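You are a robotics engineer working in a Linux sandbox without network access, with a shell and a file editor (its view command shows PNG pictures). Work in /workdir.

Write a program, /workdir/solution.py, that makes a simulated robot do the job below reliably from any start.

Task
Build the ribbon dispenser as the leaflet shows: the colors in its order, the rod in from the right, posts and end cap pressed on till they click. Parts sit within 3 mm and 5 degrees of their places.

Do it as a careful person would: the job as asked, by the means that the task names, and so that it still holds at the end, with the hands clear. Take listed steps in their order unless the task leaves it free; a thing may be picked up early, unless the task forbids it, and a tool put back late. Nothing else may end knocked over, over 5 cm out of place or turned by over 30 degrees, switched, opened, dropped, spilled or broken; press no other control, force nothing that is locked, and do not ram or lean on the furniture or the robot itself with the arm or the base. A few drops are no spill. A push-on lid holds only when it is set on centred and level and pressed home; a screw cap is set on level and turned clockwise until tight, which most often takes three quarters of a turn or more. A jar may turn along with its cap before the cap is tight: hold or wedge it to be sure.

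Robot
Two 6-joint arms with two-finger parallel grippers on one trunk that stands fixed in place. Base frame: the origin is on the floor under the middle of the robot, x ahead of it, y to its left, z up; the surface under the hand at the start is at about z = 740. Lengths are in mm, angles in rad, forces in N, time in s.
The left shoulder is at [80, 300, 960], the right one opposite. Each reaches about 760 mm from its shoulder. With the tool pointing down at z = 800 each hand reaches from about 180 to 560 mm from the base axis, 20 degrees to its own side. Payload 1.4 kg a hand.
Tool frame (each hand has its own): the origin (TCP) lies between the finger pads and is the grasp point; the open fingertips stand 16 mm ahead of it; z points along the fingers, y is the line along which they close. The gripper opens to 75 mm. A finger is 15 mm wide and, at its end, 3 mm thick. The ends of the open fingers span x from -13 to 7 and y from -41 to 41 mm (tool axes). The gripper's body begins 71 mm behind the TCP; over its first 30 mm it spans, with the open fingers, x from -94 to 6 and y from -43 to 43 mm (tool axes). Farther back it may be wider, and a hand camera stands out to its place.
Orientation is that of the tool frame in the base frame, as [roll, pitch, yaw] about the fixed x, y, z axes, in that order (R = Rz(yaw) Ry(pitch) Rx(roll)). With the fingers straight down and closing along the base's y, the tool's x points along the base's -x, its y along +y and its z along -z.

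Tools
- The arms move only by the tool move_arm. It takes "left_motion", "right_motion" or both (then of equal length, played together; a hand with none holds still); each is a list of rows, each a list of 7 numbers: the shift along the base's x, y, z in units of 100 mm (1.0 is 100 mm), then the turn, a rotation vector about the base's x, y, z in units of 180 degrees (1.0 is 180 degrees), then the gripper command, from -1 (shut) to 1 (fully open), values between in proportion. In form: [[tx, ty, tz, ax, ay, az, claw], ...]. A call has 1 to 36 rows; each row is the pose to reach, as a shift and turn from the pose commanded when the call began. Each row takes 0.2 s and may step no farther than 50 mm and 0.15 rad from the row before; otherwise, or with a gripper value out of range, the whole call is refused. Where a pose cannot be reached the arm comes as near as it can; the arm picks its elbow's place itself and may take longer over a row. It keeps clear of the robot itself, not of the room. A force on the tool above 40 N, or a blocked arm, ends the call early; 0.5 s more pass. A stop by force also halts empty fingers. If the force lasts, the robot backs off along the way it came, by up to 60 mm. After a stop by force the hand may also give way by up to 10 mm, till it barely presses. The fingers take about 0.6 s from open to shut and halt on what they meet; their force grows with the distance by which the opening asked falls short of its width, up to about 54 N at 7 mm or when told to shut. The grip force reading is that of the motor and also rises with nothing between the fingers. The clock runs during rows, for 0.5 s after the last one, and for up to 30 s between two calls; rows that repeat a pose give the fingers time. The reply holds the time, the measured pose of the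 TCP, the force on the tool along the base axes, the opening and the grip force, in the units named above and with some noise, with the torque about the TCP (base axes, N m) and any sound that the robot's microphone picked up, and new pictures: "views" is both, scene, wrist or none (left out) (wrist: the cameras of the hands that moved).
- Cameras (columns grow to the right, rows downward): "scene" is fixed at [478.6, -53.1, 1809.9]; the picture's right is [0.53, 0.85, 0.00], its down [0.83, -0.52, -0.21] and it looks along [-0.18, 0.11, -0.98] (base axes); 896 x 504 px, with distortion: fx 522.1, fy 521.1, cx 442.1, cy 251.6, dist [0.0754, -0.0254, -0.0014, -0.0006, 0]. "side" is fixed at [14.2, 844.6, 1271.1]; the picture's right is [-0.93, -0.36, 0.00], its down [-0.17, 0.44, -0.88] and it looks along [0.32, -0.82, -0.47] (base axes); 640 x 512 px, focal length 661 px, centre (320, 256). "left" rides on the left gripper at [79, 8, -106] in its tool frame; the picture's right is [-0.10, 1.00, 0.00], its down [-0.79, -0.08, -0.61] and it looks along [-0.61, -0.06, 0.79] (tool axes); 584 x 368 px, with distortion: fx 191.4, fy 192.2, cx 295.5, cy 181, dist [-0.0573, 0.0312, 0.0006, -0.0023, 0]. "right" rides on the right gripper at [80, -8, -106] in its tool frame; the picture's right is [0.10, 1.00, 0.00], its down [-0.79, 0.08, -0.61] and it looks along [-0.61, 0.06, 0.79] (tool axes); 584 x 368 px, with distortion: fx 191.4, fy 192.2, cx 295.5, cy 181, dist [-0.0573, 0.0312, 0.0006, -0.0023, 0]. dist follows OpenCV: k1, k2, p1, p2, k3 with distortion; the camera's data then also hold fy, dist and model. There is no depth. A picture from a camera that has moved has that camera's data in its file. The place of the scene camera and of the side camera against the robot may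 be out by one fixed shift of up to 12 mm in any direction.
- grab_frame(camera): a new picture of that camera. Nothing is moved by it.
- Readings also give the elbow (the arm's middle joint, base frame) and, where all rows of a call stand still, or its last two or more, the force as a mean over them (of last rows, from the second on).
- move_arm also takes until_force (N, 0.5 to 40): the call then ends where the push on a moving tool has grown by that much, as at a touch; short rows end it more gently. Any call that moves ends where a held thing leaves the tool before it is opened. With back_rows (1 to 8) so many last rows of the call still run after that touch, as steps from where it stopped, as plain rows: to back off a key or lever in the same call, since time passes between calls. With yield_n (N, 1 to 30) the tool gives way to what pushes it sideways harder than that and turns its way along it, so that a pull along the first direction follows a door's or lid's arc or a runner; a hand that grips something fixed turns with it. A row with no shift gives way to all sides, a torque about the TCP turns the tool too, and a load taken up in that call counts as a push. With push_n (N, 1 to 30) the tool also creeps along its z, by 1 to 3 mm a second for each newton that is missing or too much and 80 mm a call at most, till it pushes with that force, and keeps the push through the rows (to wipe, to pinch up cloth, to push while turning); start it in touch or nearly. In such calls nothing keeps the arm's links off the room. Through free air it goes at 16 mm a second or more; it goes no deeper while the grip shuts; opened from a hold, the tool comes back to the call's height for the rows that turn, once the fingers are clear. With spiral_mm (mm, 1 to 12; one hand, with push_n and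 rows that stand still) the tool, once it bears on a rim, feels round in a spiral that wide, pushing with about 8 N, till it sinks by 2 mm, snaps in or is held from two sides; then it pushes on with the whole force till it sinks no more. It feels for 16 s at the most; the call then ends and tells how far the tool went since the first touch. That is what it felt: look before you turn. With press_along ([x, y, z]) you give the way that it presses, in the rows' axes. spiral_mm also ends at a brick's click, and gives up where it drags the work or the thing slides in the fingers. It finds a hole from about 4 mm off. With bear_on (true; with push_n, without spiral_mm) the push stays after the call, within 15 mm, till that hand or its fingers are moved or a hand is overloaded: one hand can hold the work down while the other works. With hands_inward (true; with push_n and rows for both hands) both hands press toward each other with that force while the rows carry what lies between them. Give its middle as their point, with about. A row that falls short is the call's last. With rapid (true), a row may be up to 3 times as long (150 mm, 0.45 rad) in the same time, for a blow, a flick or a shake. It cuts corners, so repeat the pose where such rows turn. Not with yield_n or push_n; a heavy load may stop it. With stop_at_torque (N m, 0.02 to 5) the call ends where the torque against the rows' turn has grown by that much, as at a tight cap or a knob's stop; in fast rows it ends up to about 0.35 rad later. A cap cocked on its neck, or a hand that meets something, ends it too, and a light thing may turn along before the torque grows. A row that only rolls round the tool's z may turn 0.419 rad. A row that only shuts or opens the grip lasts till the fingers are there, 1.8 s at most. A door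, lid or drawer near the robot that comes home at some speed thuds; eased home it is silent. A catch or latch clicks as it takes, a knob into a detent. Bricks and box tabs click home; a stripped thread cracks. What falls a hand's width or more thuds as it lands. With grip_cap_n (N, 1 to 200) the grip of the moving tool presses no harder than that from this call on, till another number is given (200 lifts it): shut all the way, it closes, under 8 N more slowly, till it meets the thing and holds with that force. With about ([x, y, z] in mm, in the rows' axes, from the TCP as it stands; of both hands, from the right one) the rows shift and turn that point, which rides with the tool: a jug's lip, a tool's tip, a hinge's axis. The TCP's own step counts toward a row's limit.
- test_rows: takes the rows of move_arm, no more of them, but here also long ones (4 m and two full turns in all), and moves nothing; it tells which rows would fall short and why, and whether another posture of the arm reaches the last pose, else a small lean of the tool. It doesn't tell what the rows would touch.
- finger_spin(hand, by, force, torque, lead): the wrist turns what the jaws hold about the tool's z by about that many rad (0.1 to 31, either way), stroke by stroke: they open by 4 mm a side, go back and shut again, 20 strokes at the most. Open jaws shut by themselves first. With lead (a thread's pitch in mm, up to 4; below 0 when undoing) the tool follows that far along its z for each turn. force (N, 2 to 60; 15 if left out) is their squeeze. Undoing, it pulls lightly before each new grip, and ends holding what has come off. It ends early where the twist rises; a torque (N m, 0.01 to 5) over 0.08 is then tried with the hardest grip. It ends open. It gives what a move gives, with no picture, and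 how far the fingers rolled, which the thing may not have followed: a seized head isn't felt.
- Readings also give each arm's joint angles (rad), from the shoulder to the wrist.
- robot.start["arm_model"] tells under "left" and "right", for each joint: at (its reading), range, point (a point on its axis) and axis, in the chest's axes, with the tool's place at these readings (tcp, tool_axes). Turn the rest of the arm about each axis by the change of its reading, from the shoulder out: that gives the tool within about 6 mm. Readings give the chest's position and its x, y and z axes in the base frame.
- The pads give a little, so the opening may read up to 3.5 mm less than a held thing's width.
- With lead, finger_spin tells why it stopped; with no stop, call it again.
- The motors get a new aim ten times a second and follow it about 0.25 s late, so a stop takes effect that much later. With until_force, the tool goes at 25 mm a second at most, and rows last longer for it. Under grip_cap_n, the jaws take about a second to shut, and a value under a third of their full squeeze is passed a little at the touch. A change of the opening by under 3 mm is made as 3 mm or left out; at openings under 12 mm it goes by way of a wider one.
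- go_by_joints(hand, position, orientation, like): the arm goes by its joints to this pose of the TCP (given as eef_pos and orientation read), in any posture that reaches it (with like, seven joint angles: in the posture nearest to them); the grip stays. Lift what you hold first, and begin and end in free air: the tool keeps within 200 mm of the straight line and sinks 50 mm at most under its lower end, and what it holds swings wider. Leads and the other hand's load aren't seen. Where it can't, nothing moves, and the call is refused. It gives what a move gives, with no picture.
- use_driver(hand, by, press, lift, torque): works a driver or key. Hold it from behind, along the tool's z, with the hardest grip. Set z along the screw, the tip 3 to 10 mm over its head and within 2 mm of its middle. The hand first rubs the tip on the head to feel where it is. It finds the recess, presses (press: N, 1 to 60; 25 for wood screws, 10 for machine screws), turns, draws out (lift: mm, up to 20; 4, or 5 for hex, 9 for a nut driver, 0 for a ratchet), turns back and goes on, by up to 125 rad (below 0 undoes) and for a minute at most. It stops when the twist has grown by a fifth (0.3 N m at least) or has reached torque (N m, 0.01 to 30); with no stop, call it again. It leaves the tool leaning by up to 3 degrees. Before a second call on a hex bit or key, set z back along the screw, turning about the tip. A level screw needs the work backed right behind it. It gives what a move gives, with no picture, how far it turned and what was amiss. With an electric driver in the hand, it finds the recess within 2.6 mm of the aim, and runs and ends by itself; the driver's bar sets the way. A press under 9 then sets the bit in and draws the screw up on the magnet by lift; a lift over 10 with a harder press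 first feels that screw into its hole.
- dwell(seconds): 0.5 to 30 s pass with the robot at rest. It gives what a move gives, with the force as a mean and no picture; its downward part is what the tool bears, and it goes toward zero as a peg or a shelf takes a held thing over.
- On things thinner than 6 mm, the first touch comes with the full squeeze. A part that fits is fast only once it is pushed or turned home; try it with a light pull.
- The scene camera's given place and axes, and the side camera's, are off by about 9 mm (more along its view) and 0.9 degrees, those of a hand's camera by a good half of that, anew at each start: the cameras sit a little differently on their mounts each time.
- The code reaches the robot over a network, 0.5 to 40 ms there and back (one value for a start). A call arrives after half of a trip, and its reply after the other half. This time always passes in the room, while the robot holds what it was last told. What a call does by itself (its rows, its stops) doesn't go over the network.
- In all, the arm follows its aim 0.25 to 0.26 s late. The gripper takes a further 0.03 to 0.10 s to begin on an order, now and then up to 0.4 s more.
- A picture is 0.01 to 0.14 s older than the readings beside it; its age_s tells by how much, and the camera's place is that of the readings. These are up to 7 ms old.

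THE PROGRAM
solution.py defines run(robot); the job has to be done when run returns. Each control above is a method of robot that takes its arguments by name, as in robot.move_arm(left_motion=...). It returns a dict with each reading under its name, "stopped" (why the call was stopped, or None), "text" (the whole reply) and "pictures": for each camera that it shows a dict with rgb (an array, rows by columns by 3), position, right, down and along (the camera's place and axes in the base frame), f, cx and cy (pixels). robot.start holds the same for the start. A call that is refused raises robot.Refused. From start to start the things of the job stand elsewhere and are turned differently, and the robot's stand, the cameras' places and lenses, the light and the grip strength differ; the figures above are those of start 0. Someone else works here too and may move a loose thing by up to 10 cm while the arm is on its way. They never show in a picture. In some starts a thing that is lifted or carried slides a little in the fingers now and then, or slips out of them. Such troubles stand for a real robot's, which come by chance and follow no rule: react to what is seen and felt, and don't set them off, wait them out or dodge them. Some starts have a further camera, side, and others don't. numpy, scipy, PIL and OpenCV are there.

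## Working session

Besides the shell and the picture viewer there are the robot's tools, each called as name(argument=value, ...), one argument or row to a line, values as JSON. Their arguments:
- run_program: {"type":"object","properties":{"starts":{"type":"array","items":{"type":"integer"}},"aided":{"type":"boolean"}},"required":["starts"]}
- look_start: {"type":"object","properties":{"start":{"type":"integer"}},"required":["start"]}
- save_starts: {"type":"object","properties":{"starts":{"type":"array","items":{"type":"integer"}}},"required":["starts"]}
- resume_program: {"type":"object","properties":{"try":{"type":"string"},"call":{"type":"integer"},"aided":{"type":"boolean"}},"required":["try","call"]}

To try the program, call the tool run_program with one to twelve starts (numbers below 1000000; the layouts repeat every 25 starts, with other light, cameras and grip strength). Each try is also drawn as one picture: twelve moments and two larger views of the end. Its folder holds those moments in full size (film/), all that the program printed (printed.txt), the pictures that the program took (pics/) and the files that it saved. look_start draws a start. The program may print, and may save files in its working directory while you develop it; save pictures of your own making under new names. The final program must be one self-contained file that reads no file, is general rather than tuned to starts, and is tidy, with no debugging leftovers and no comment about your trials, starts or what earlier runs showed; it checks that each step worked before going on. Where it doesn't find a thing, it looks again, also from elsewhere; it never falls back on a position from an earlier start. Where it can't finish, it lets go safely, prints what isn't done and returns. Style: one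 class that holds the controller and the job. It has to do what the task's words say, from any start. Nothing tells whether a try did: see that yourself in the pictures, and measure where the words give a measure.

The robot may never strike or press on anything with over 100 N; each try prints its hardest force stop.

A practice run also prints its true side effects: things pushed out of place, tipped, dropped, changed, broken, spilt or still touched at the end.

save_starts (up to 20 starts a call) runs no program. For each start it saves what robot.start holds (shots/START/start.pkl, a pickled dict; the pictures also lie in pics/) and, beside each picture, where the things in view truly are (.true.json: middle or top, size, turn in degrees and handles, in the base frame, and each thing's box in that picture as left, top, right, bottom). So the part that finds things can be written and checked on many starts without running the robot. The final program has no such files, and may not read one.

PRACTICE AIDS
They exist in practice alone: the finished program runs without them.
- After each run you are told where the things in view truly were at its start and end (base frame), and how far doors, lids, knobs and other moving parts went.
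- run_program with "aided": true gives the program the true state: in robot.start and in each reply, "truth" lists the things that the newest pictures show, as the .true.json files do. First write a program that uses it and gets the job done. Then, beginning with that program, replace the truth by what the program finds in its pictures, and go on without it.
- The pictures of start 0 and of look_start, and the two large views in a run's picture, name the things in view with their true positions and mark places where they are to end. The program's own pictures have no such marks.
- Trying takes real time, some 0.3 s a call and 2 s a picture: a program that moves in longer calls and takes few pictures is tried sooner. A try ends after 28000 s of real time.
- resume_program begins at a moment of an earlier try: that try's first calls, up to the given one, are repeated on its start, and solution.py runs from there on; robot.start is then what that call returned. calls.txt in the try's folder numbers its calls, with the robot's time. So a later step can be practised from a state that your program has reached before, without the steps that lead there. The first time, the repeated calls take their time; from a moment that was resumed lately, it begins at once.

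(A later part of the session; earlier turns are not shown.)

```bash
cd /workdir && cat src/e_control.py
```

```text
# ---------------------------------------------------------------- the controller and the job

class Halt(Exception):
    """Something did not go as planned."""


class Builder:
    """Moves the arms, keeps track of the parts and builds the dispenser."""

    PICK_SPARE, FREE_SPARE = 16, 9

    def __init__(self, robot):
        self.robot, self.belief, self.random = robot, Belief(), np.random.default_rng(0)
        self.left, self.right = self.arms = Arm("left", 1), Arm("right", -1)
        for arm in self.arms:
            self.belief.add(arm, arm.prior())
        self.hands = [body for arm in self.arms for body in [arm] + arm.fingers]
        self.read(robot.start)
        self.cameras = {name: Body(name) for name in ("scene", "side") if name in robot.start["pictures"]}
        for name, camera in self.cameras.items():
            self.belief.put(camera, Picture(robot.start["pictures"][name]).pose)
            self.belief.loosen(camera, sigma((9, 9, 13), 0.7))
        for arm in self.arms:
            mount = inv(chain(arm.side, arm.q)[0]) @ Picture(robot.start["pictures"][arm.name]).pose
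            self.belief.put(arm.camera, arm.pose @ mount, arm)
            self.belief.loosen(arm.camera, sigma((4.5, 4.5, 8), 0.4))
        self.trunk, self.leaflet = Body("trunk", trunk_shape()), Body("leaflet", leaflet_shape())
        self.leaflet.lost, self.order, self.edge, self.wall = True, None, None, -540.0
        self.base = base()
        self.spool_board, self.rod_board = Part("spool board", spool_board_shape()), Part("rod board", rod_board_shape())
        self.dividers, self.spools = [divider() for _ in RACK_X], {colour: spool(colour) for colour in RIBBONS}
        self.rod, self.cap, self.bar, self.posts = rod(), cap(), bar(), [post(), post()]
        self.parts = [self.base, self.spool_board, self.rod_board, self.bar, self.rod, *self.dividers, *self.spools.values(),
                      self.cap, *self.posts]
        for part in self.parts:
            self.belief.put(part, flat((400, 0, TABLE), 0))
        self.seats = []

    # ------------------------------------------------------------ moving

    def other(self, arm):
        return self.left if arm is self.right else self.right

    def read(self, reply):
        self.reply = reply
        click = any(line.startswith("heard") and ("snap" in line or "click" in line) for line in reply.get("text", "").splitlines())
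        for arm in self.arms:
            turn = Rotation.from_euler("xyz", reply[arm.name + "_orientation"]).as_matrix()
            self.belief.moved(arm, joints(arm.side, frame(reply[arm.name + "_eef_pos"], turn)))
            arm.set_width(reply[arm.name + "_grip_width"])
            if click and arm.seat:
                arm.seat.clicked = True

    def play(self, aims, **options):
        """Command lists of joint angles, one list for each moving arm."""
        paths = {arm: [arm.command] + list(path) for arm, path in aims.items()}
        rows = {arm: [] for arm in aims}
        for k in range(len(next(iter(aims.values())))):
            moves = [gap(chain(arm.side, path[k])[0], chain(arm.side, path[k + 1])[0]) for arm, path in paths.items()]
            cuts = int(max(1, *(np.ceil(max(np.linalg.norm(d[:3]) / 42, np.linalg.norm(d[3:]) / 0.13)) for d in moves)))
            for arm, path in paths.items():
                rows[arm] += list(np.linspace(path[k], path[k + 1], cuts + 1)[1:])
        for first in range(0, len(rows[arm]), 36):
            motions = {}
            for arm in aims:
                begin, motion = chain(arm.side, arm.command)[0], []
                for arm.command in rows[arm][first:first + 36]:
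                    M = chain(arm.side, arm.command)[0]
                    turn = rotvec(M[:3, :3] @ begin[:3, :3].T)
                    motion.append(np.r_[(M - begin)[:3, 3] / 100, turn / np.pi, arm.opening / 37.5 - 1].tolist())
                motions[arm.name + "_motion"] = motion
            self.read(self.robot.move_arm(views="none", **motions, **options))
            if self.reply["stopped"] or "out of reach" in self.reply["text"]:
                for arm in aims:
                    arm.command, arm.astray = arm.q, True
                raise Halt(self.reply["stopped"] or "a pose was out of reach")

    def lead(self, arm, path):
        """Commands that take the readings along a path of joint angles, against the joints' friction and the arm's load."""
        last, aims = arm.q, []
        for arm.aim in path:
            arm.heading = np.clip(arm.heading + (arm.aim - last) / 0.002, -1, 1)
            aims.append(arm.aim + arm.droop + arm.friction * arm.heading + arm.yielding(arm.aim, arm.load))
            last = arm.aim
        return aims

    def follow(self, arm, path, free=True):
        """Go along a path of joint angles. In free air, learn from how far each joint rests behind its aim."""
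        self.play({arm: self.lead(arm, path + path[-1:])})
        if free:
            behind = np.clip(path[-1] - arm.q, -0.015, 0.015)
            arm.droop += 0.25 * behind
            arm.friction = np.clip(arm.friction + 0.1 * behind * arm.heading, 0.001, 0.02)

    def line(self, arm, M, pace, begin=None):
        """The joint angles along the tool's straight way to frame M, `pace` mm apart."""
        begin = arm.pose if begin is None else begin
        shift, turn = M[:3, 3] - begin[:3, 3], rotvec(M[:3, :3] @ begin[:3, :3].T)
        count = int(max(1, np.ceil(np.linalg.norm(shift) / pace), np.ceil(np.linalg.norm(turn) / 0.1)))
        return [arm.readings_for(frame(begin[:3, 3] + t * shift, rot(t * turn) @ begin[:3, :3])) for t in np.arange(1, count + 1) / count]

    def glide(self, arm, M, pace=12.0, free=True):
        self.follow(arm, self.line(arm, M, pace), free)

    def home_in(self, arm, M, within, lowest=-np.inf):
        """Correct a small miss of frame M until it is `within` bounds along the room's axes, and not lower than `lowest`."""
        for tries in range(4):
            miss = arm.place - M[:3, 3]
            if np.all(np.abs(miss) < within) and miss[2] > lowest:
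                return True
            if tries == 3 or np.linalg.norm(miss) > 5:
                return False
            self.glide(arm, shifted(M, -0.3 * tries * miss), 4, False)

    def relax(self, *arms):
        """Stop pressing on whatever the hands touch."""
        for arm in arms:
            arm.aim, arm.heading, arm.load = arm.q, np.zeros(6), np.zeros(6)
        self.play({arm: np.linspace(arm.command, arm.q + arm.droop, 4)[1:] for arm in arms})

    def push(self, forces):
        """Let hands, each where it was last sent, push with the given forces."""
        aims = {}
        for arm, force in forces.items():
            change = arm.yielding(arm.aim, np.r_[force, 0, 0, 0] - arm.load)
            arm.load, aims[arm] = np.r_[force, 0, 0, 0], [arm.command + t * change for t in (0.25, 0.5, 0.75, 1, 1)]
        self.play(aims)

    def jump(self, arm, q):
        """Go to joint angles by the robot's own way, after which the command is known exactly."""
        M = chain(arm.side, q)[0]
        turn = Rotation.from_matrix(M[:3, :3]).as_euler("xyz")
        self.read(self.robot.go_by_joints(hand=arm.name, position=M[:3, 3].tolist(), orientation=turn.tolist()))
        if self.reply["stopped"]:
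            arm.command, arm.astray = arm.q, True
            raise Halt(self.reply["stopped"])
        arm.command, arm.astray = q, False

    def grip(self, arm, opening):
        arm.opening = float(np.clip(opening, 0, 75))
        self.play({arm: [arm.command] * 2})

    def ground(self, *without):
        """The ground that the hands keep clear of; a fallen part that is not yet located may be anywhere near its last place."""
        doubts = [Body("doubt", [box((-110, 110), (-110, 110), (0, 75), "unknown")], flat((*part.place[:2], TABLE), 0))
                  for part in self.parts if part.stray and not part.sure and part not in without]
        return Ground([body for body in self.things() if body not in without and body.parent not in self.arms] + doubts, self.wall)

    def headroom(self, arm, frames, ground):
        """How far the hand and what it holds are above a safe height, at each of some tool frames."""
        points = hand_points(round(min(arm.width, arm.opening)), round(max(arm.width, arm.opening)))[0]
        if arm.held:
            points = np.r_[points, apply(arm.held.local, arm.held.points)]
        return ground.clearance(np.array(frames), points, np.zeros(len(points), bool), WIDE)

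    def above(self, arm, M, ground):
        return shifted(M, EZ * max(0, -self.headroom(arm, [M], ground)[0]))

    def distance(self, arm, path, others=None):
        """The least distance between an arm along a path and the other arm, as it stands or along `others`."""
        other = self.other(arm)
        own = np.concatenate([arm.balls(q) for q in path])
        rest = np.concatenate([other.balls(q) for q in others or [other.q]])
        return np.min(np.linalg.norm(own[:, None, :3] - rest[:, :3], axis=2) - own[:, 3:] - rest[:, 3])

    def route(self, arm, M, ground):
        """The joint angles on the way up, across and down to a safe height over frame M."""
        hover = self.above(arm, M, ground)
        ends = [self.above(arm, arm.pose, ground), hover]
        for _ in range(12):
            a, b = (arm.readings_for(end) for end in ends)
            lack = -self.headroom(arm, [arm.tool(q) for q in np.linspace(a, b, 2 + int(np.abs(b - a).max() / 0.06))], ground).min()
            if lack < 3:
                break
            level = min(end[2, 3] for end in ends) + lack
            ends = [shifted(end, EZ * max(0, level - end[2, 3])) for end in ends]
        steps = int(np.ceil(max(np.abs(b - a).max() / 0.12, np.abs(b - a)[:3].max() / 0.075)))
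        return self.line(arm, ends[0], 25) + list(np.linspace(a, b, steps + 1)[1:]) + self.line(arm, hover, 20, ends[1])

    def travel(self, arm, M, opening=None):
        """Go to a safe height over frame M. The other arm makes way if it has to."""
        if opening is not None:
            self.rise(arm)
            arm.opening = float(min(opening, 75))
        path = self.route(arm, M, self.ground())
        if self.distance(arm, path + [arm.readings_for(M)]) < 30 and not self.other(arm).held:
            self.park(self.other(arm))
        self.follow(arm, path)

    def rise(self, arm):
        M = self.above(arm, arm.pose, self.ground())
        if M[2, 3] > arm.place[2] + 5:
            self.glide(arm, M, 9, False)

    def parking(self, arm):
        swing, radius = (55 * DEG, 250) if arm is self.left else (-30 * DEG, 205)
        return frame(arm.shoulder[:3, 3] + rot(EZ * swing) @ (radius, 0, 10), hand_axes(swing))

    def park(self, arm):
        M = self.parking(arm)
        if np.linalg.norm(arm.place - M[:3, 3]) > 30:
            ground = self.ground()
            back = shifted(self.above(arm, arm.pose, ground), (0, 30 * arm.side, 40))
            path = self.line(arm, self.above(arm, arm.pose, ground), 25) + [arm.readings_for(back)]
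            self.follow(arm, path + list(np.linspace(path[-1], arm.readings_for(M), 8)[1:]))

    # ------------------------------------------------------------ looking

    def things(self):
        return [body for body in [self.trunk, self.leaflet] + self.parts if not any(link.lost for link in body.line())]

    def scene(self, picture, *also):
        """All that is known to be in the room of a picture; `also` counts as known, with what rides on it."""
        things = self.things()
        things += [part for part in self.parts if part not in things and (part in also or part.parent in also and not part.lost)]
        return things + picture.hands

    def shoot(self, camera):
        picture = Picture(self.robot.grab_frame(camera=camera.name)["pictures"][camera.name], camera, self.hands)
        arm = camera.parent
        if arm and arm.views < 6 and not arm.held:
            arm.views += 1
            self.belief.see(picture, arm.fingers, self.scene(picture))
        return picture

    def merit(self, picture, part, share, count):
        """How much of a picture speaks for a part where it is believed to be, given the share of its edges that was found."""
        return count * (2 * share - 1) + colour_gain(picture, part, [body for body in self.scene(picture) if body is not part])

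    def suppose(self, pictures, part, M, ground):
        """Try a guess at a part's frame against some pictures, and give its merit. With only one, the part has to lie on the ground."""
        group = [part] + [body for body in self.parts if body.parent is part and not body.lost]

        def fit(M, shift, turn, pictures, limit):
            self.belief.put(part, M)
            self.belief.loosen(part, part.play(shift, turn))
            return [self.belief.see(picture, group, self.scene(picture, part), limit=limit if picture is pictures[0] else 5 * limit)
                    for picture in pictures]

        spread = ((6, 6, 0.1), (0.03, 0.03, 4), pictures[:1], 8.0) if part.level else ((4, 4, 2), (3, 3, 12), pictures[:1], 4.5)
        if fit(M, *spread)[0][0] < 0.5:
            return 0.0
        if part.level:
            fits = fit(flat((*part.place[:2], TABLE), yaw_of(part.pose)), (40, 40, 0.1), (0.03, 0.03, 5), pictures, 4.5)
        elif len(pictures) == 1:
            fits = fit(ground.landing(part, unit(part.place - pictures[0].camera.place)), (15, 15, 0.5), (1.5, 1.5, 8), pictures, 4.5)
        else:
            fit(part.pose, 12, 12, pictures, 6.0)
            fits = fit(part.pose, 2, 3, pictures, 4.5)
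        if max(share for share, _ in fits) < 0.55:
            return 0.0
        return sum(self.merit(picture, part, *found) for picture, found in zip(pictures, fits))

    def find(self, pictures, part, beat=4.0, within=np.inf):
        """Search pictures for a part, `within` so many mm of where it was, with more than a given merit. Gives whether it was found."""
        twins = [body.place for body in self.things() if body.name == part.name and body is not part]
        was, ground, before, best = part.pose, self.ground(part), self.belief.copy(), None
        for k, picture in enumerate(pictures):
            frames = guesses(picture, part, [body for body in self.scene(picture) if part not in body.line()])
            for M in [was][:len(pictures) - 1] + [M for M in frames if np.linalg.norm((M - was)[:2, 3]) < within][:40]:
                merit = self.suppose(pictures[k:] + pictures[:k], part, M, ground)
                if merit > beat and all(np.linalg.norm(part.place - twin) > 12 for twin in twins):
                    beat, best = merit, self.belief.copy()
                self.belief.restore(before)
        if best:
            self.belief.restore(best)
            part.lost, part.sure = False, len(pictures) > 1 or not part.stray and np.linalg.norm(part.place - picture.camera.place) < 330
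        return best is not None

    def check(self, picture, part):
< truncated lines 273-399 >
..., places):
            self.belief.put(part, board.pose @ frame(place), board)
            self.belief.loosen(part, part.play(0.5, 0.4))
            part.lost, part.sure = False, True

    def survey(self):
        """Find the boards, the base and the leaflet, read the colours, and let each hand's camera see the base."""
        self.stock(self.spool_board, self.dividers, [(x, RACK_Y, BOARD_TOP + DIVIDER_HALF[2]) for x in RACK_X])
        self.stock(self.rod_board, (self.rod, self.bar, self.cap), (ROD_REST, BAR_REST, CAP_REST))
        drawn = np.array([[on_sheet(u + du, v + dv) for u, v in bay for du, dv in grid((-3, 0, 3), (-5, 0, 5))] for bay in SHEET_SPOOLS])
        nested = np.array([grid((x - 6, x, x + 6), (NEST_Y - 8, NEST_Y, NEST_Y + 8), [NEST_Z + 20]) for x in NEST_X])
        nests = None
        for picture in self.pictures():
            if not self.order:
                M, match = find_leaflet(picture)
                if match > 0.55:
                    self.belief.put(self.leaflet, M, None if picture.camera.parent else picture.camera)
                    self.leaflet.lost = False
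                    self.order = ribbon_order(picture, self.scene(picture), apply(M, drawn))
            for part in self.parts[2::-1]:
                if part.lost:
                    self.find([picture], part)
            if not self.spool_board.lost and not nests:
                nests = ribbon_order(picture, self.scene(picture), apply(self.spool_board.pose, nested))
                self.stock(self.spool_board, [self.spools[colour] for colour in nests or ()], [(x, NEST_Y, NEST_Z) for x in NEST_X])
            if self.order and not any(part.lost for part in self.parts[:3]):
                break
        else:
            raise Halt("the leaflet, the base and the two boards were not all found")
        for part in self.parts:
            if part.lost:
                self.find([picture], part)
        for arm, part in ((self.right, self.rod_board), (self.right, self.base), (self.left, self.spool_board), (self.left, self.base)):
            if picture := self.view(part.place + 20 * EZ, [arm], (260, 300), part):
                self.study(picture, [part])
        self.edge = min(apply(board.pose, board.points)[:, 0].min() for board in self.parts[1:3])
        self.wall = (self.spool_board.place + self.rod_board.place)[1] / 2 - BENCH_HALF

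    # ------------------------------------------------------------ handling

    def take(self, arm, part, hold, width, spare=PICK_SPARE):
        """Close a hand on a part; `hold` is the tool's frame in the part's."""
        planned = part.pose
        self.travel(arm, planned @ hold, width + spare)
        for _ in range(3):
            expected = inv(arm.pose) @ part.pose
            self.look(arm, part)
            moved = gap(planned, part.nearest(part.pose, planned))
            if np.linalg.norm(moved[:3]) > 15 or np.linalg.norm(moved[3:]) > 0.2:
                raise Halt(f"the {part.name} lies otherwise than was thought")
            M = part.nearest(part.pose, planned) @ hold
            hover = shifted(M, EZ * (arm.place[2] - M[2, 3]))
            if np.linalg.norm(gap(expected, inv(arm.pose) @ part.pose)[:3]) < 5:
                break
            self.glide(arm, hover)
        lowest = min(self.ground(part).clearance(M[None], *hand_points(width, min(width + spare, 75)), TIGHT)[0] + 0.3, 2)
        for _ in range(3):
            near = shifted(M, 8 * EZ)
            self.follow(arm, self.line(arm, hover, 12) + self.line(arm, near, 12, hover) + self.line(arm, M, 4, near), False)
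            if self.home_in(arm, M, (2.5, 2.5, 1.6), -max(lowest, 0.3)):
                break
            hover = shifted(M, 14 * EZ)
        else:
            self.rise(arm)
            part.sure = False
            raise Halt(f"the hand does not get to the {part.name}")
        self.grip(arm, 0)
        if not width - 4.5 < arm.width < width + 2.5:
            self.let_go(arm, width + spare - arm.width)
            part.sure = False
            raise Halt(f"the fingers did not close on the {part.name}")
        off = gap(arm.pose, M) * (1, 0, 1, 0, 1, 0)
        self.belief.put(part, arm.pose @ nudge(off) @ inv(hold), arm)
        self.belief.loosen(part, part.play((1, 0.3, 1), (0.5, 1.5, 0.5), arm.pose))
        arm.held, arm.grasp, arm.mishaps = part, arm.width, 0

    def let_go(self, arm, spare, pose=None, seat=None):
        """Open the fingers by `spare` and rise from the part, which is left at about `pose`, or in a seat."""
        part, opening, arm.held, arm.seat = arm.held, arm.width + spare, None, None
        if part:
            part.stray = False
        if seat and seat.drop:
            self.grip(arm, arm.width + 3.5)
        if seat:
            self.belief.put(part, part.nearest(self.base.pose @ seat.local, part.pose), self.base)
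            self.belief.loosen(part, part.play(*seat.rattle, self.base.pose @ seat.local))
        elif part:
            self.belief.put(part, part.pose if pose is None else pose)
            self.belief.loosen(part, part.play((3, 3, 0.05), (0.01, 0.01, 2)) if part is self.base else part.play((3, 3, 0.3), (1, 1, 5)))
        self.grip(arm, opening)
        self.rise(arm)

    def carry(self, arm, planned, goal):
        """The tool's frame that puts the held part at `goal`, as near to the frame `planned` as the part's symmetry allows."""
        part = arm.held
        return part.nearest(goal, planned @ part.local) @ inv(part.local)

    def set_down(self, arm, M, rest):
        """Leave the held part in the frame `rest`, with the tool at about M."""
        part = arm.held
        self.travel(arm, M)
        self.look(arm, part)
        floor = apply(rest, part.points)[:, 2].min()
        M = shifted(M, EZ * (floor - apply(M @ part.local, part.points)[:, 2].min()))
        near = shifted(M, 4 * EZ)
        self.follow(arm, self.line(arm, near, 10) + self.line(arm, shifted(M, -1.5 * EZ), 2, near), False)
        lying = part.nearest(rest, part.pose)
        self.let_go(arm, self.PICK_SPARE, frame(np.r_[part.place[:2], lying[2, 3]], lying[:3, :3]))
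        part.sure = False
        self.look(arm, part)

    def rests(self, part):
        """Some frames in which a part can be left for a while, away from the base and from the rod's way in."""
        spots = np.c_[self.random.uniform(10, 260, 900) + self.edge, self.random.normal((part.place + self.base.place)[1] / 2, 180, 900)]
        frames = np.array([flat((*spot, 0), self.random.uniform(0, 2 * np.pi)) @ stance for spot in spots for stance in part.stances])
        points = apply_all(frames, part.points)
        x, y = np.abs(apply(inv(self.base.pose), points)[..., :2] - (0, SLOT_Y)).transpose(2, 0, 1)
        free = (points[..., 0] > self.edge) & (np.abs(points[..., 1] - self.wall - BENCH_HALF) < BENCH_HALF - 100)
        free &= (y > 45) & ((x > BASE_HALF[0] + 25) | (y > BASE_HALF[1] + SLOT_Y + 20))
        return self.ground(part).rests(part, frames[free.all(1)])[:160]

    def course(self, seat):
        """The frames that a part passes with the hand on it, from before its first gate to where it is let go."""
        return [self.base.pose @ seat.before(left) for left in ([seat.drop] if seat.way[2] else np.linspace(seat.gates[0] + 25, 0, 3))]

    def thrust(self, seat):
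        """The direction in which a part is pressed into its seat, if it is."""
        return self.base.pose[:3, :3] @ seat.way if seat.clicks else None

    def plan(self, part, seat):
        """The next move that brings a part to its seat, by as few and as easy regrips as can be.

        Gives the hand, its frame in the part's, the width held, the tool's frame at the end, and where the part rests then, if it does.
        """
        ground, course = self.ground(part), self.course(seat)

        def table(poses, spare, push=None):
            return (np.array(column) for column in zip(*(ground.holds(arm, part, poses, spare, push) for arm in self.arms)))

        engaged = self.engaged(part, seat)
        take, take_turn = table([part.pose], self.FREE_SPARE if engaged else self.PICK_SPARE)
        take += part.demerits + self.random.uniform(0, 0.1, take.shape)
        fit, fit_turn = table(course[-1:] if engaged else course, self.FREE_SPARE, self.thrust(seat))
        fit[[arm.name not in seat.arms for arm in self.arms]] = np.inf
        a, j = np.unravel_index(np.argmin(take + fit), take.shape)
        best, end, rest = (take + fit)[a, j], course[-1] @ part.turns[fit_turn[a, j]] @ part.grips[j], None
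        rests = self.rests(part) if best > 6.5 and not engaged else ()
        if len(rests):
            cost, turn = (np.array(column) for column in zip(*(table([pose], self.PICK_SPARE) for pose in rests)))
            askew = cost[:, :, None] + part.askew
            leave, again = askew.min(3) + np.where(np.abs(rests[:, 2, 2:3, None]) > 0.9, 3, 4.5), cost + part.demerits
            onward = (again + fit).min((1, 2))
            hops = np.array([(row + leave).min((1, 2)) for row in again])
            for _ in range(2):
                onward = np.minimum(onward, (hops + onward).min(1))
            total = take + leave + onward[:, None, None]
            if total.min() < best:
                k, a, j = np.unravel_index(total.argmin(), total.shape)
                i = askew[k, a, j].argmin()
                best, end, rest = total.min(), rests[k] @ part.turns[turn[k, a, i]] @ part.grips[i], rests[k]
        if np.isinf(best):
            raise Halt(f"no hand can bring the {part.name} to its place")
        return self.arms[a], part.turns[take_turn[a, j]] @ part.grips[j], part.widths[j], end, rest

    def prepare(self, part, seat):
        """Put a part where a hand can take it in a grip that suits its seat. Gives the plan for that last move."""
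        for _ in range(5):
            self.locate(part)
            arm, hold, width, end, rest = self.plan(part, seat)
            if rest is None:
                return arm, hold, width, end
            self.take(arm, part, hold, width)
            self.rise(arm)
            self.set_down(arm, end, rest)
        raise Halt(f"the {part.name} would not lie as it was put down")

    def watch(self, arm, seat, path):
        """Post the other hand where its camera sees the held part from the side, at the mouth of a seat, while `arm` goes along a path.

        Gives that hand, or None.
        """
        other, part = self.other(arm), arm.held
        if other.held:
            return None
        ahead = (part.points @ part.pose[:3, :3].T) @ self.base.pose[:3, :3] @ seat.way
        points = apply(part.pose, part.points[ahead > max(ahead.max() - 60, 0.3 * ahead.max())])
        M = self.vantage(other, points, (140, 330), part, arm.pose[:3, ::2].T, path)[1]
        if M is not None:
            self.travel(other, M, 75)
            return other

    def offset(self, part, seat):
        """How far a part's leading end is from home along the seat's way, and how far off that line (base axes)."""
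        home = self.base.pose @ seat.before(0)
        tip = seat.way * np.max(part.points @ seat.way)
        off = apply(inv(home), apply(part.pose @ inv(part.nearest(home, part.pose)) @ home, tip)) - tip
        return -off @ seat.way, off - seat.way * (off @ seat.way)

    def engaged(self, part, seat):
        """Whether a part is on its way into a seat, past the first gate."""
        left, aside = self.offset(part, seat)
        return -5 < left < seat.gates[0] - 3 and np.linalg.norm(aside) < 6 and self.misfit(part, seat)[1] < 12

    def misfit(self, part, seat):
        """How far a part is from a seat, in mm and degrees."""
        off = gap(part.nearest(self.base.pose @ seat.local, part.pose), part.pose)
        return np.linalg.norm(off[:3]), np.linalg.norm(off[3:]) / DEG

    def insert(self, arm, seat, planned):
        """Lead the held part through the gates of its seat, trying again a little to the side wherever it bears on a rim.

        If there is a doubt about how it is held, the other hand's camera watches it at the first gate.
        """
        part, arm.seat, eyes = arm.held, seat, [arm]
        doubtful, watched, hold = part is self.rod or part.stray, False, part.local

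        def aim(left, aside=0):
            return self.carry(arm, planned, self.base.pose @ seat.before(left, aside))

        def look():
            self.belief.loosen(self.base, self.base.play((0.5, 0.5, 0), (0, 0, 0.2)))
            self.belief.loosen(part, part.play((1, 0.1, 1), (0.3, 1, 0.3), arm.pose))
            for eye in eyes:
                self.look(eye, self.base, part)
            slid = gap(hold, part.nearest(part.local, hold))
            if np.linalg.norm(slid[:3]) > 15 or np.linalg.norm(slid[3:]) > 8 * DEG:
                part.stray = True
                raise Halt(f"the {part.name} has slid in the fingers")

        for gate in [gate for gate in seat.gates if gate < self.offset(part, seat)[0] + 3]:
            first, drift, halt = gate == seat.gates[0], np.zeros(3), gate + seat.halt
            for attempt in range(12):
                aside = rot(seat.way * attempt * 2.4) @ np.roll(seat.way, 1) * seat.search * np.sqrt(max(attempt - 2, 0))
                if first and doubtful and not watched:
                    self.glide(arm, aim(halt + 12), 8, False)
                    watcher = self.watch(arm, seat, [arm.readings_for(aim(left)) for left in (halt + 15, gate - 10)])
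                    eyes, watched = [arm] + [watcher] * bool(watcher), True
                    look()
                    halt = gate + seat.halt
                if attempt or first:
                    self.glide(arm, aim(halt, aside), 5, not attempt and not watched)
                    if first and attempt in (0, 1, 2, 4, 8):
                        look()
                    for _ in range(2):
                        if np.linalg.norm(self.offset(part, seat)[1] - aside) > 1.2:
                            self.glide(arm, aim(halt - 1, aside), 4, False)
                before, past = aim(halt - 2, aside - drift), aim(max(gate - 7 - attempt / 2, seat.drop), aside - drift)
                self.follow(arm, self.line(arm, before, 8) + self.line(arm, past, 2.5, before), False)
                left, off = self.offset(part, seat)
                if left < gate - 2.5:
                    break
                if left > gate + 10 and (watched or not first):
                    raise Halt(f"the {part.name} is caught on its way in")
                drift, halt = np.clip(drift + 0.5 * (off - aside), -3, 3), max(gate, left) + seat.halt
                doubtful |= attempt > 0 or left > gate + 3
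            else:
                raise Halt(f"the {part.name} does not find its way in")
            if len(eyes) > 1:
                self.park(eyes.pop())
        self.glide(arm, aim(seat.drop or -1.5), 5, False)
        if seat.drop:
            self.home_in(arm, aim(seat.drop), (1.5, 0.8, 3))
```

```bash
cd /workdir && sed -n 270,402p src/e_control.py
```

```text
        return best is not None

    def check(self, picture, part):
        """Whether a picture bears out where a part is. One that fails once is unsure, and lost if it fails again."""
        scene = self.scene(picture)
        if part.parent in self.arms:
            if part is not self.rod or picture.camera.parent is not part.parent:
                for size in (1, 3):
                    slack = part.play((4, 0.3 / size, 4), (0.5 / size, 8, 0.5 / size), part.parent.pose) * size
                    if self.belief.confirm(picture, part, scene, slack)[0] >= 0.5:
                        break
            return True
        share, count = self.belief.confirm(picture, part, scene, self.slack(part))
        if part.sure and (share >= 0.42 or count < 3 * FEW_EDGES):
            return True
        if part.sure and not part.level:
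            part.sure = False
            return False
        part.stray |= share < 0.5 and not part.level
        if self.find([picture], part, 1.3 * max(self.merit(picture, part, share, count), 0) + 4, 30 if share >= 0.5 else np.inf):
            return part.sure
        part.lost = share < 0.5 and count > 3 * FEW_EDGES and not part.sure
        part.sure = share >= 0.5
        return part.sure

    def study(self, picture, focus=()):
        """Fit everything to a picture, and check the parts in `focus`. Gives those of them that fail."""
        missed = []
        for part in self.parts:
            if part in focus and not part.lost:
                missed += [] if self.check(picture, part) else [part]
            elif part in self.things() and (part.sure or part.level) and not (part is self.rod and part.parent in self.arms):
                scene = self.scene(picture)
                share, count = self.belief.see(picture, [part], scene)
                if part.level and share < 0.3 and count > 60 and self.belief.confirm(picture, part, scene, self.slack(part))[0] < 0.5:
                    self.find([picture], part, 20)
        return missed

    def slack(self, part):
        return part.play((7, 7, 0.05), (0.01, 0.01, 3)) if part.level else part.play((5, 5, 2), (4, 4, 8))

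    def look(self, arm, *focus):
        for part in self.study(self.shoot(arm.camera), focus):
            raise Halt(f"the {part.name} is not where it was")

    def vantage(self, arm, points, far, subject=None, shun=(), partner=None):
        """The cost and the frame of the best place from which a hand's camera sees some points on a subject, so `far` away.

        It would rather not look along the directions in `shun`, and keeps clear of the other arm on its path `partner`.
        """
        target, other, ground = np.mean(points, 0), self.other(arm), self.ground()
        *turns, slant, aside = self.random.uniform((-180, -50, -20, 8, -35), (180, 0, 20, 36, 35), (4000, 5)).T * DEG
        distance, frames = self.random.uniform(*far, len(slant)), np.tile(np.eye(4), (len(slant), 1, 1))
        frames[:, :3, :3] = Rotation.from_euler("ZYX", np.transpose(turns)).as_matrix() @ TOOL_DOWN
        sight = (frames[:, :3, :3] @ unit(np.c_[-np.tan(slant), np.tan(aside), np.ones_like(slant)])[..., None])[..., 0]
        frames[:, :3, 3] = target - frames[:, :3, :3] @ arm.camera.local[:3, 3] - distance[:, None] * sight
        cost = ground.costs(arm, frames, 75, 75, steep=0.2) + np.abs(joints(arm.side, frames) - arm.q).max(1) / 2
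        cost += distance / 120 + 2 * aside ** 2 + 4 * (slant - 0.4) ** 2 + sum(3 * (sight @ way) ** 2 for way in shun)
        good = np.flatnonzero(np.isfinite(cost))
        good = good[ground.clearance(frames[good], *hand_points(75, 75), WIDE) > 0]
        scene = [body for body in self.things() + self.hands if body is not subject]
        best, here, looks = (np.inf, None), (arm.local, arm.width), 0
        for k in good[np.argsort(cost[good])]:
            if cost[k] >= best[0] or looks > 60:
                break
            if partner and self.distance(arm, [arm.readings_for(frames[k])], partner) < 30:
                continue
            if other.held and self.distance(arm, self.route(arm, frames[k], ground)) < 30:
                continue
            arm.local, looks = frames[k], looks + 1
            arm.set_width(75)
            sights = points - arm.camera.place
            hidden = np.mean(cast(scene, arm.camera.place, unit(sights))[0] < np.linalg.norm(sights, axis=1) - 8)
            best = min(best, (cost[k] + 5 * hidden, frames[k]), key=lambda option: option[0])
            arm.local = here[0]
            arm.set_width(here[1])
        return best

    def view(self, point, arms=None, far=(170, 260), subject=None, shun=()):
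        """Take the camera of a free hand to where it sees a point well. Gives a picture from there, or None."""
        points = point + grid((-12, 0, 12), (-12, 0, 12), [6])
        options = [(*self.vantage(arm, points, far, subject, shun), arm) for arm in arms or self.arms if not arm.held]
        _, M, arm = min(options, key=lambda option: option[0], default=(0, None, None))
        if M is not None:
            self.travel(arm, M, 75)
            return self.shoot(arm.camera)

    def pictures(self, near=None):
        """Pictures from one place after another, for as long as something is being searched."""
        spots = [None] + [np.array([x, y, TABLE]) for x in (400, 580) for y in (0, 300, -250)] + [None]
        for spot in spots if near is None else [near] + spots:
            if spot is None:
                for arm in self.arms:
                    self.park(arm)
                for camera in self.cameras.values():
                    picture = self.shoot(camera)
                    self.study(picture)
                    yield picture
            elif picture := self.view(spot, far=(280, 350)):
                self.study(picture)
                yield picture

    def pinpoint(self, part):
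        """Look at a part that may lie anyhow from three sides, and fit it to all of the pictures."""
        pictures, sights = [], []
        for _ in range(3):
            if picture := self.view(part.place, subject=part, shun=sights):
                self.study(picture)
                pictures.append(picture.freeze())
                sights.append(unit(part.place - picture.camera.place))
        part.lost = not self.find(pictures, part, 12, 90)
        self.belief.loosen(part, part.play(1, 0.5))

    def locate(self, part):
        """Make sure of where a part is, searching for it if it is lost."""
        search = self.pictures(np.r_[part.place[:2], TABLE + 10])
        for _ in range(6):
            if part.lost and not any(self.find([picture], part) for picture in search):
                break
            if part.stray and not part.sure:
                self.pinpoint(part)
            elif not part.sure and (picture := self.view(part.place, subject=part)):
                self.study(picture, [part])
            if part.sure:
                return
        raise Halt(f"the {part.name} is nowhere to be seen")

    def stock(self, board, parts, places):
        """Expect parts at their places on a board."""
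        for part, place in zip(parts, places):
            self.belief.put(part, board.pose @ frame(place), board)
            self.belief.loosen(part, part.play(0.5, 0.4))
            part.lost, part.sure = False, True
```

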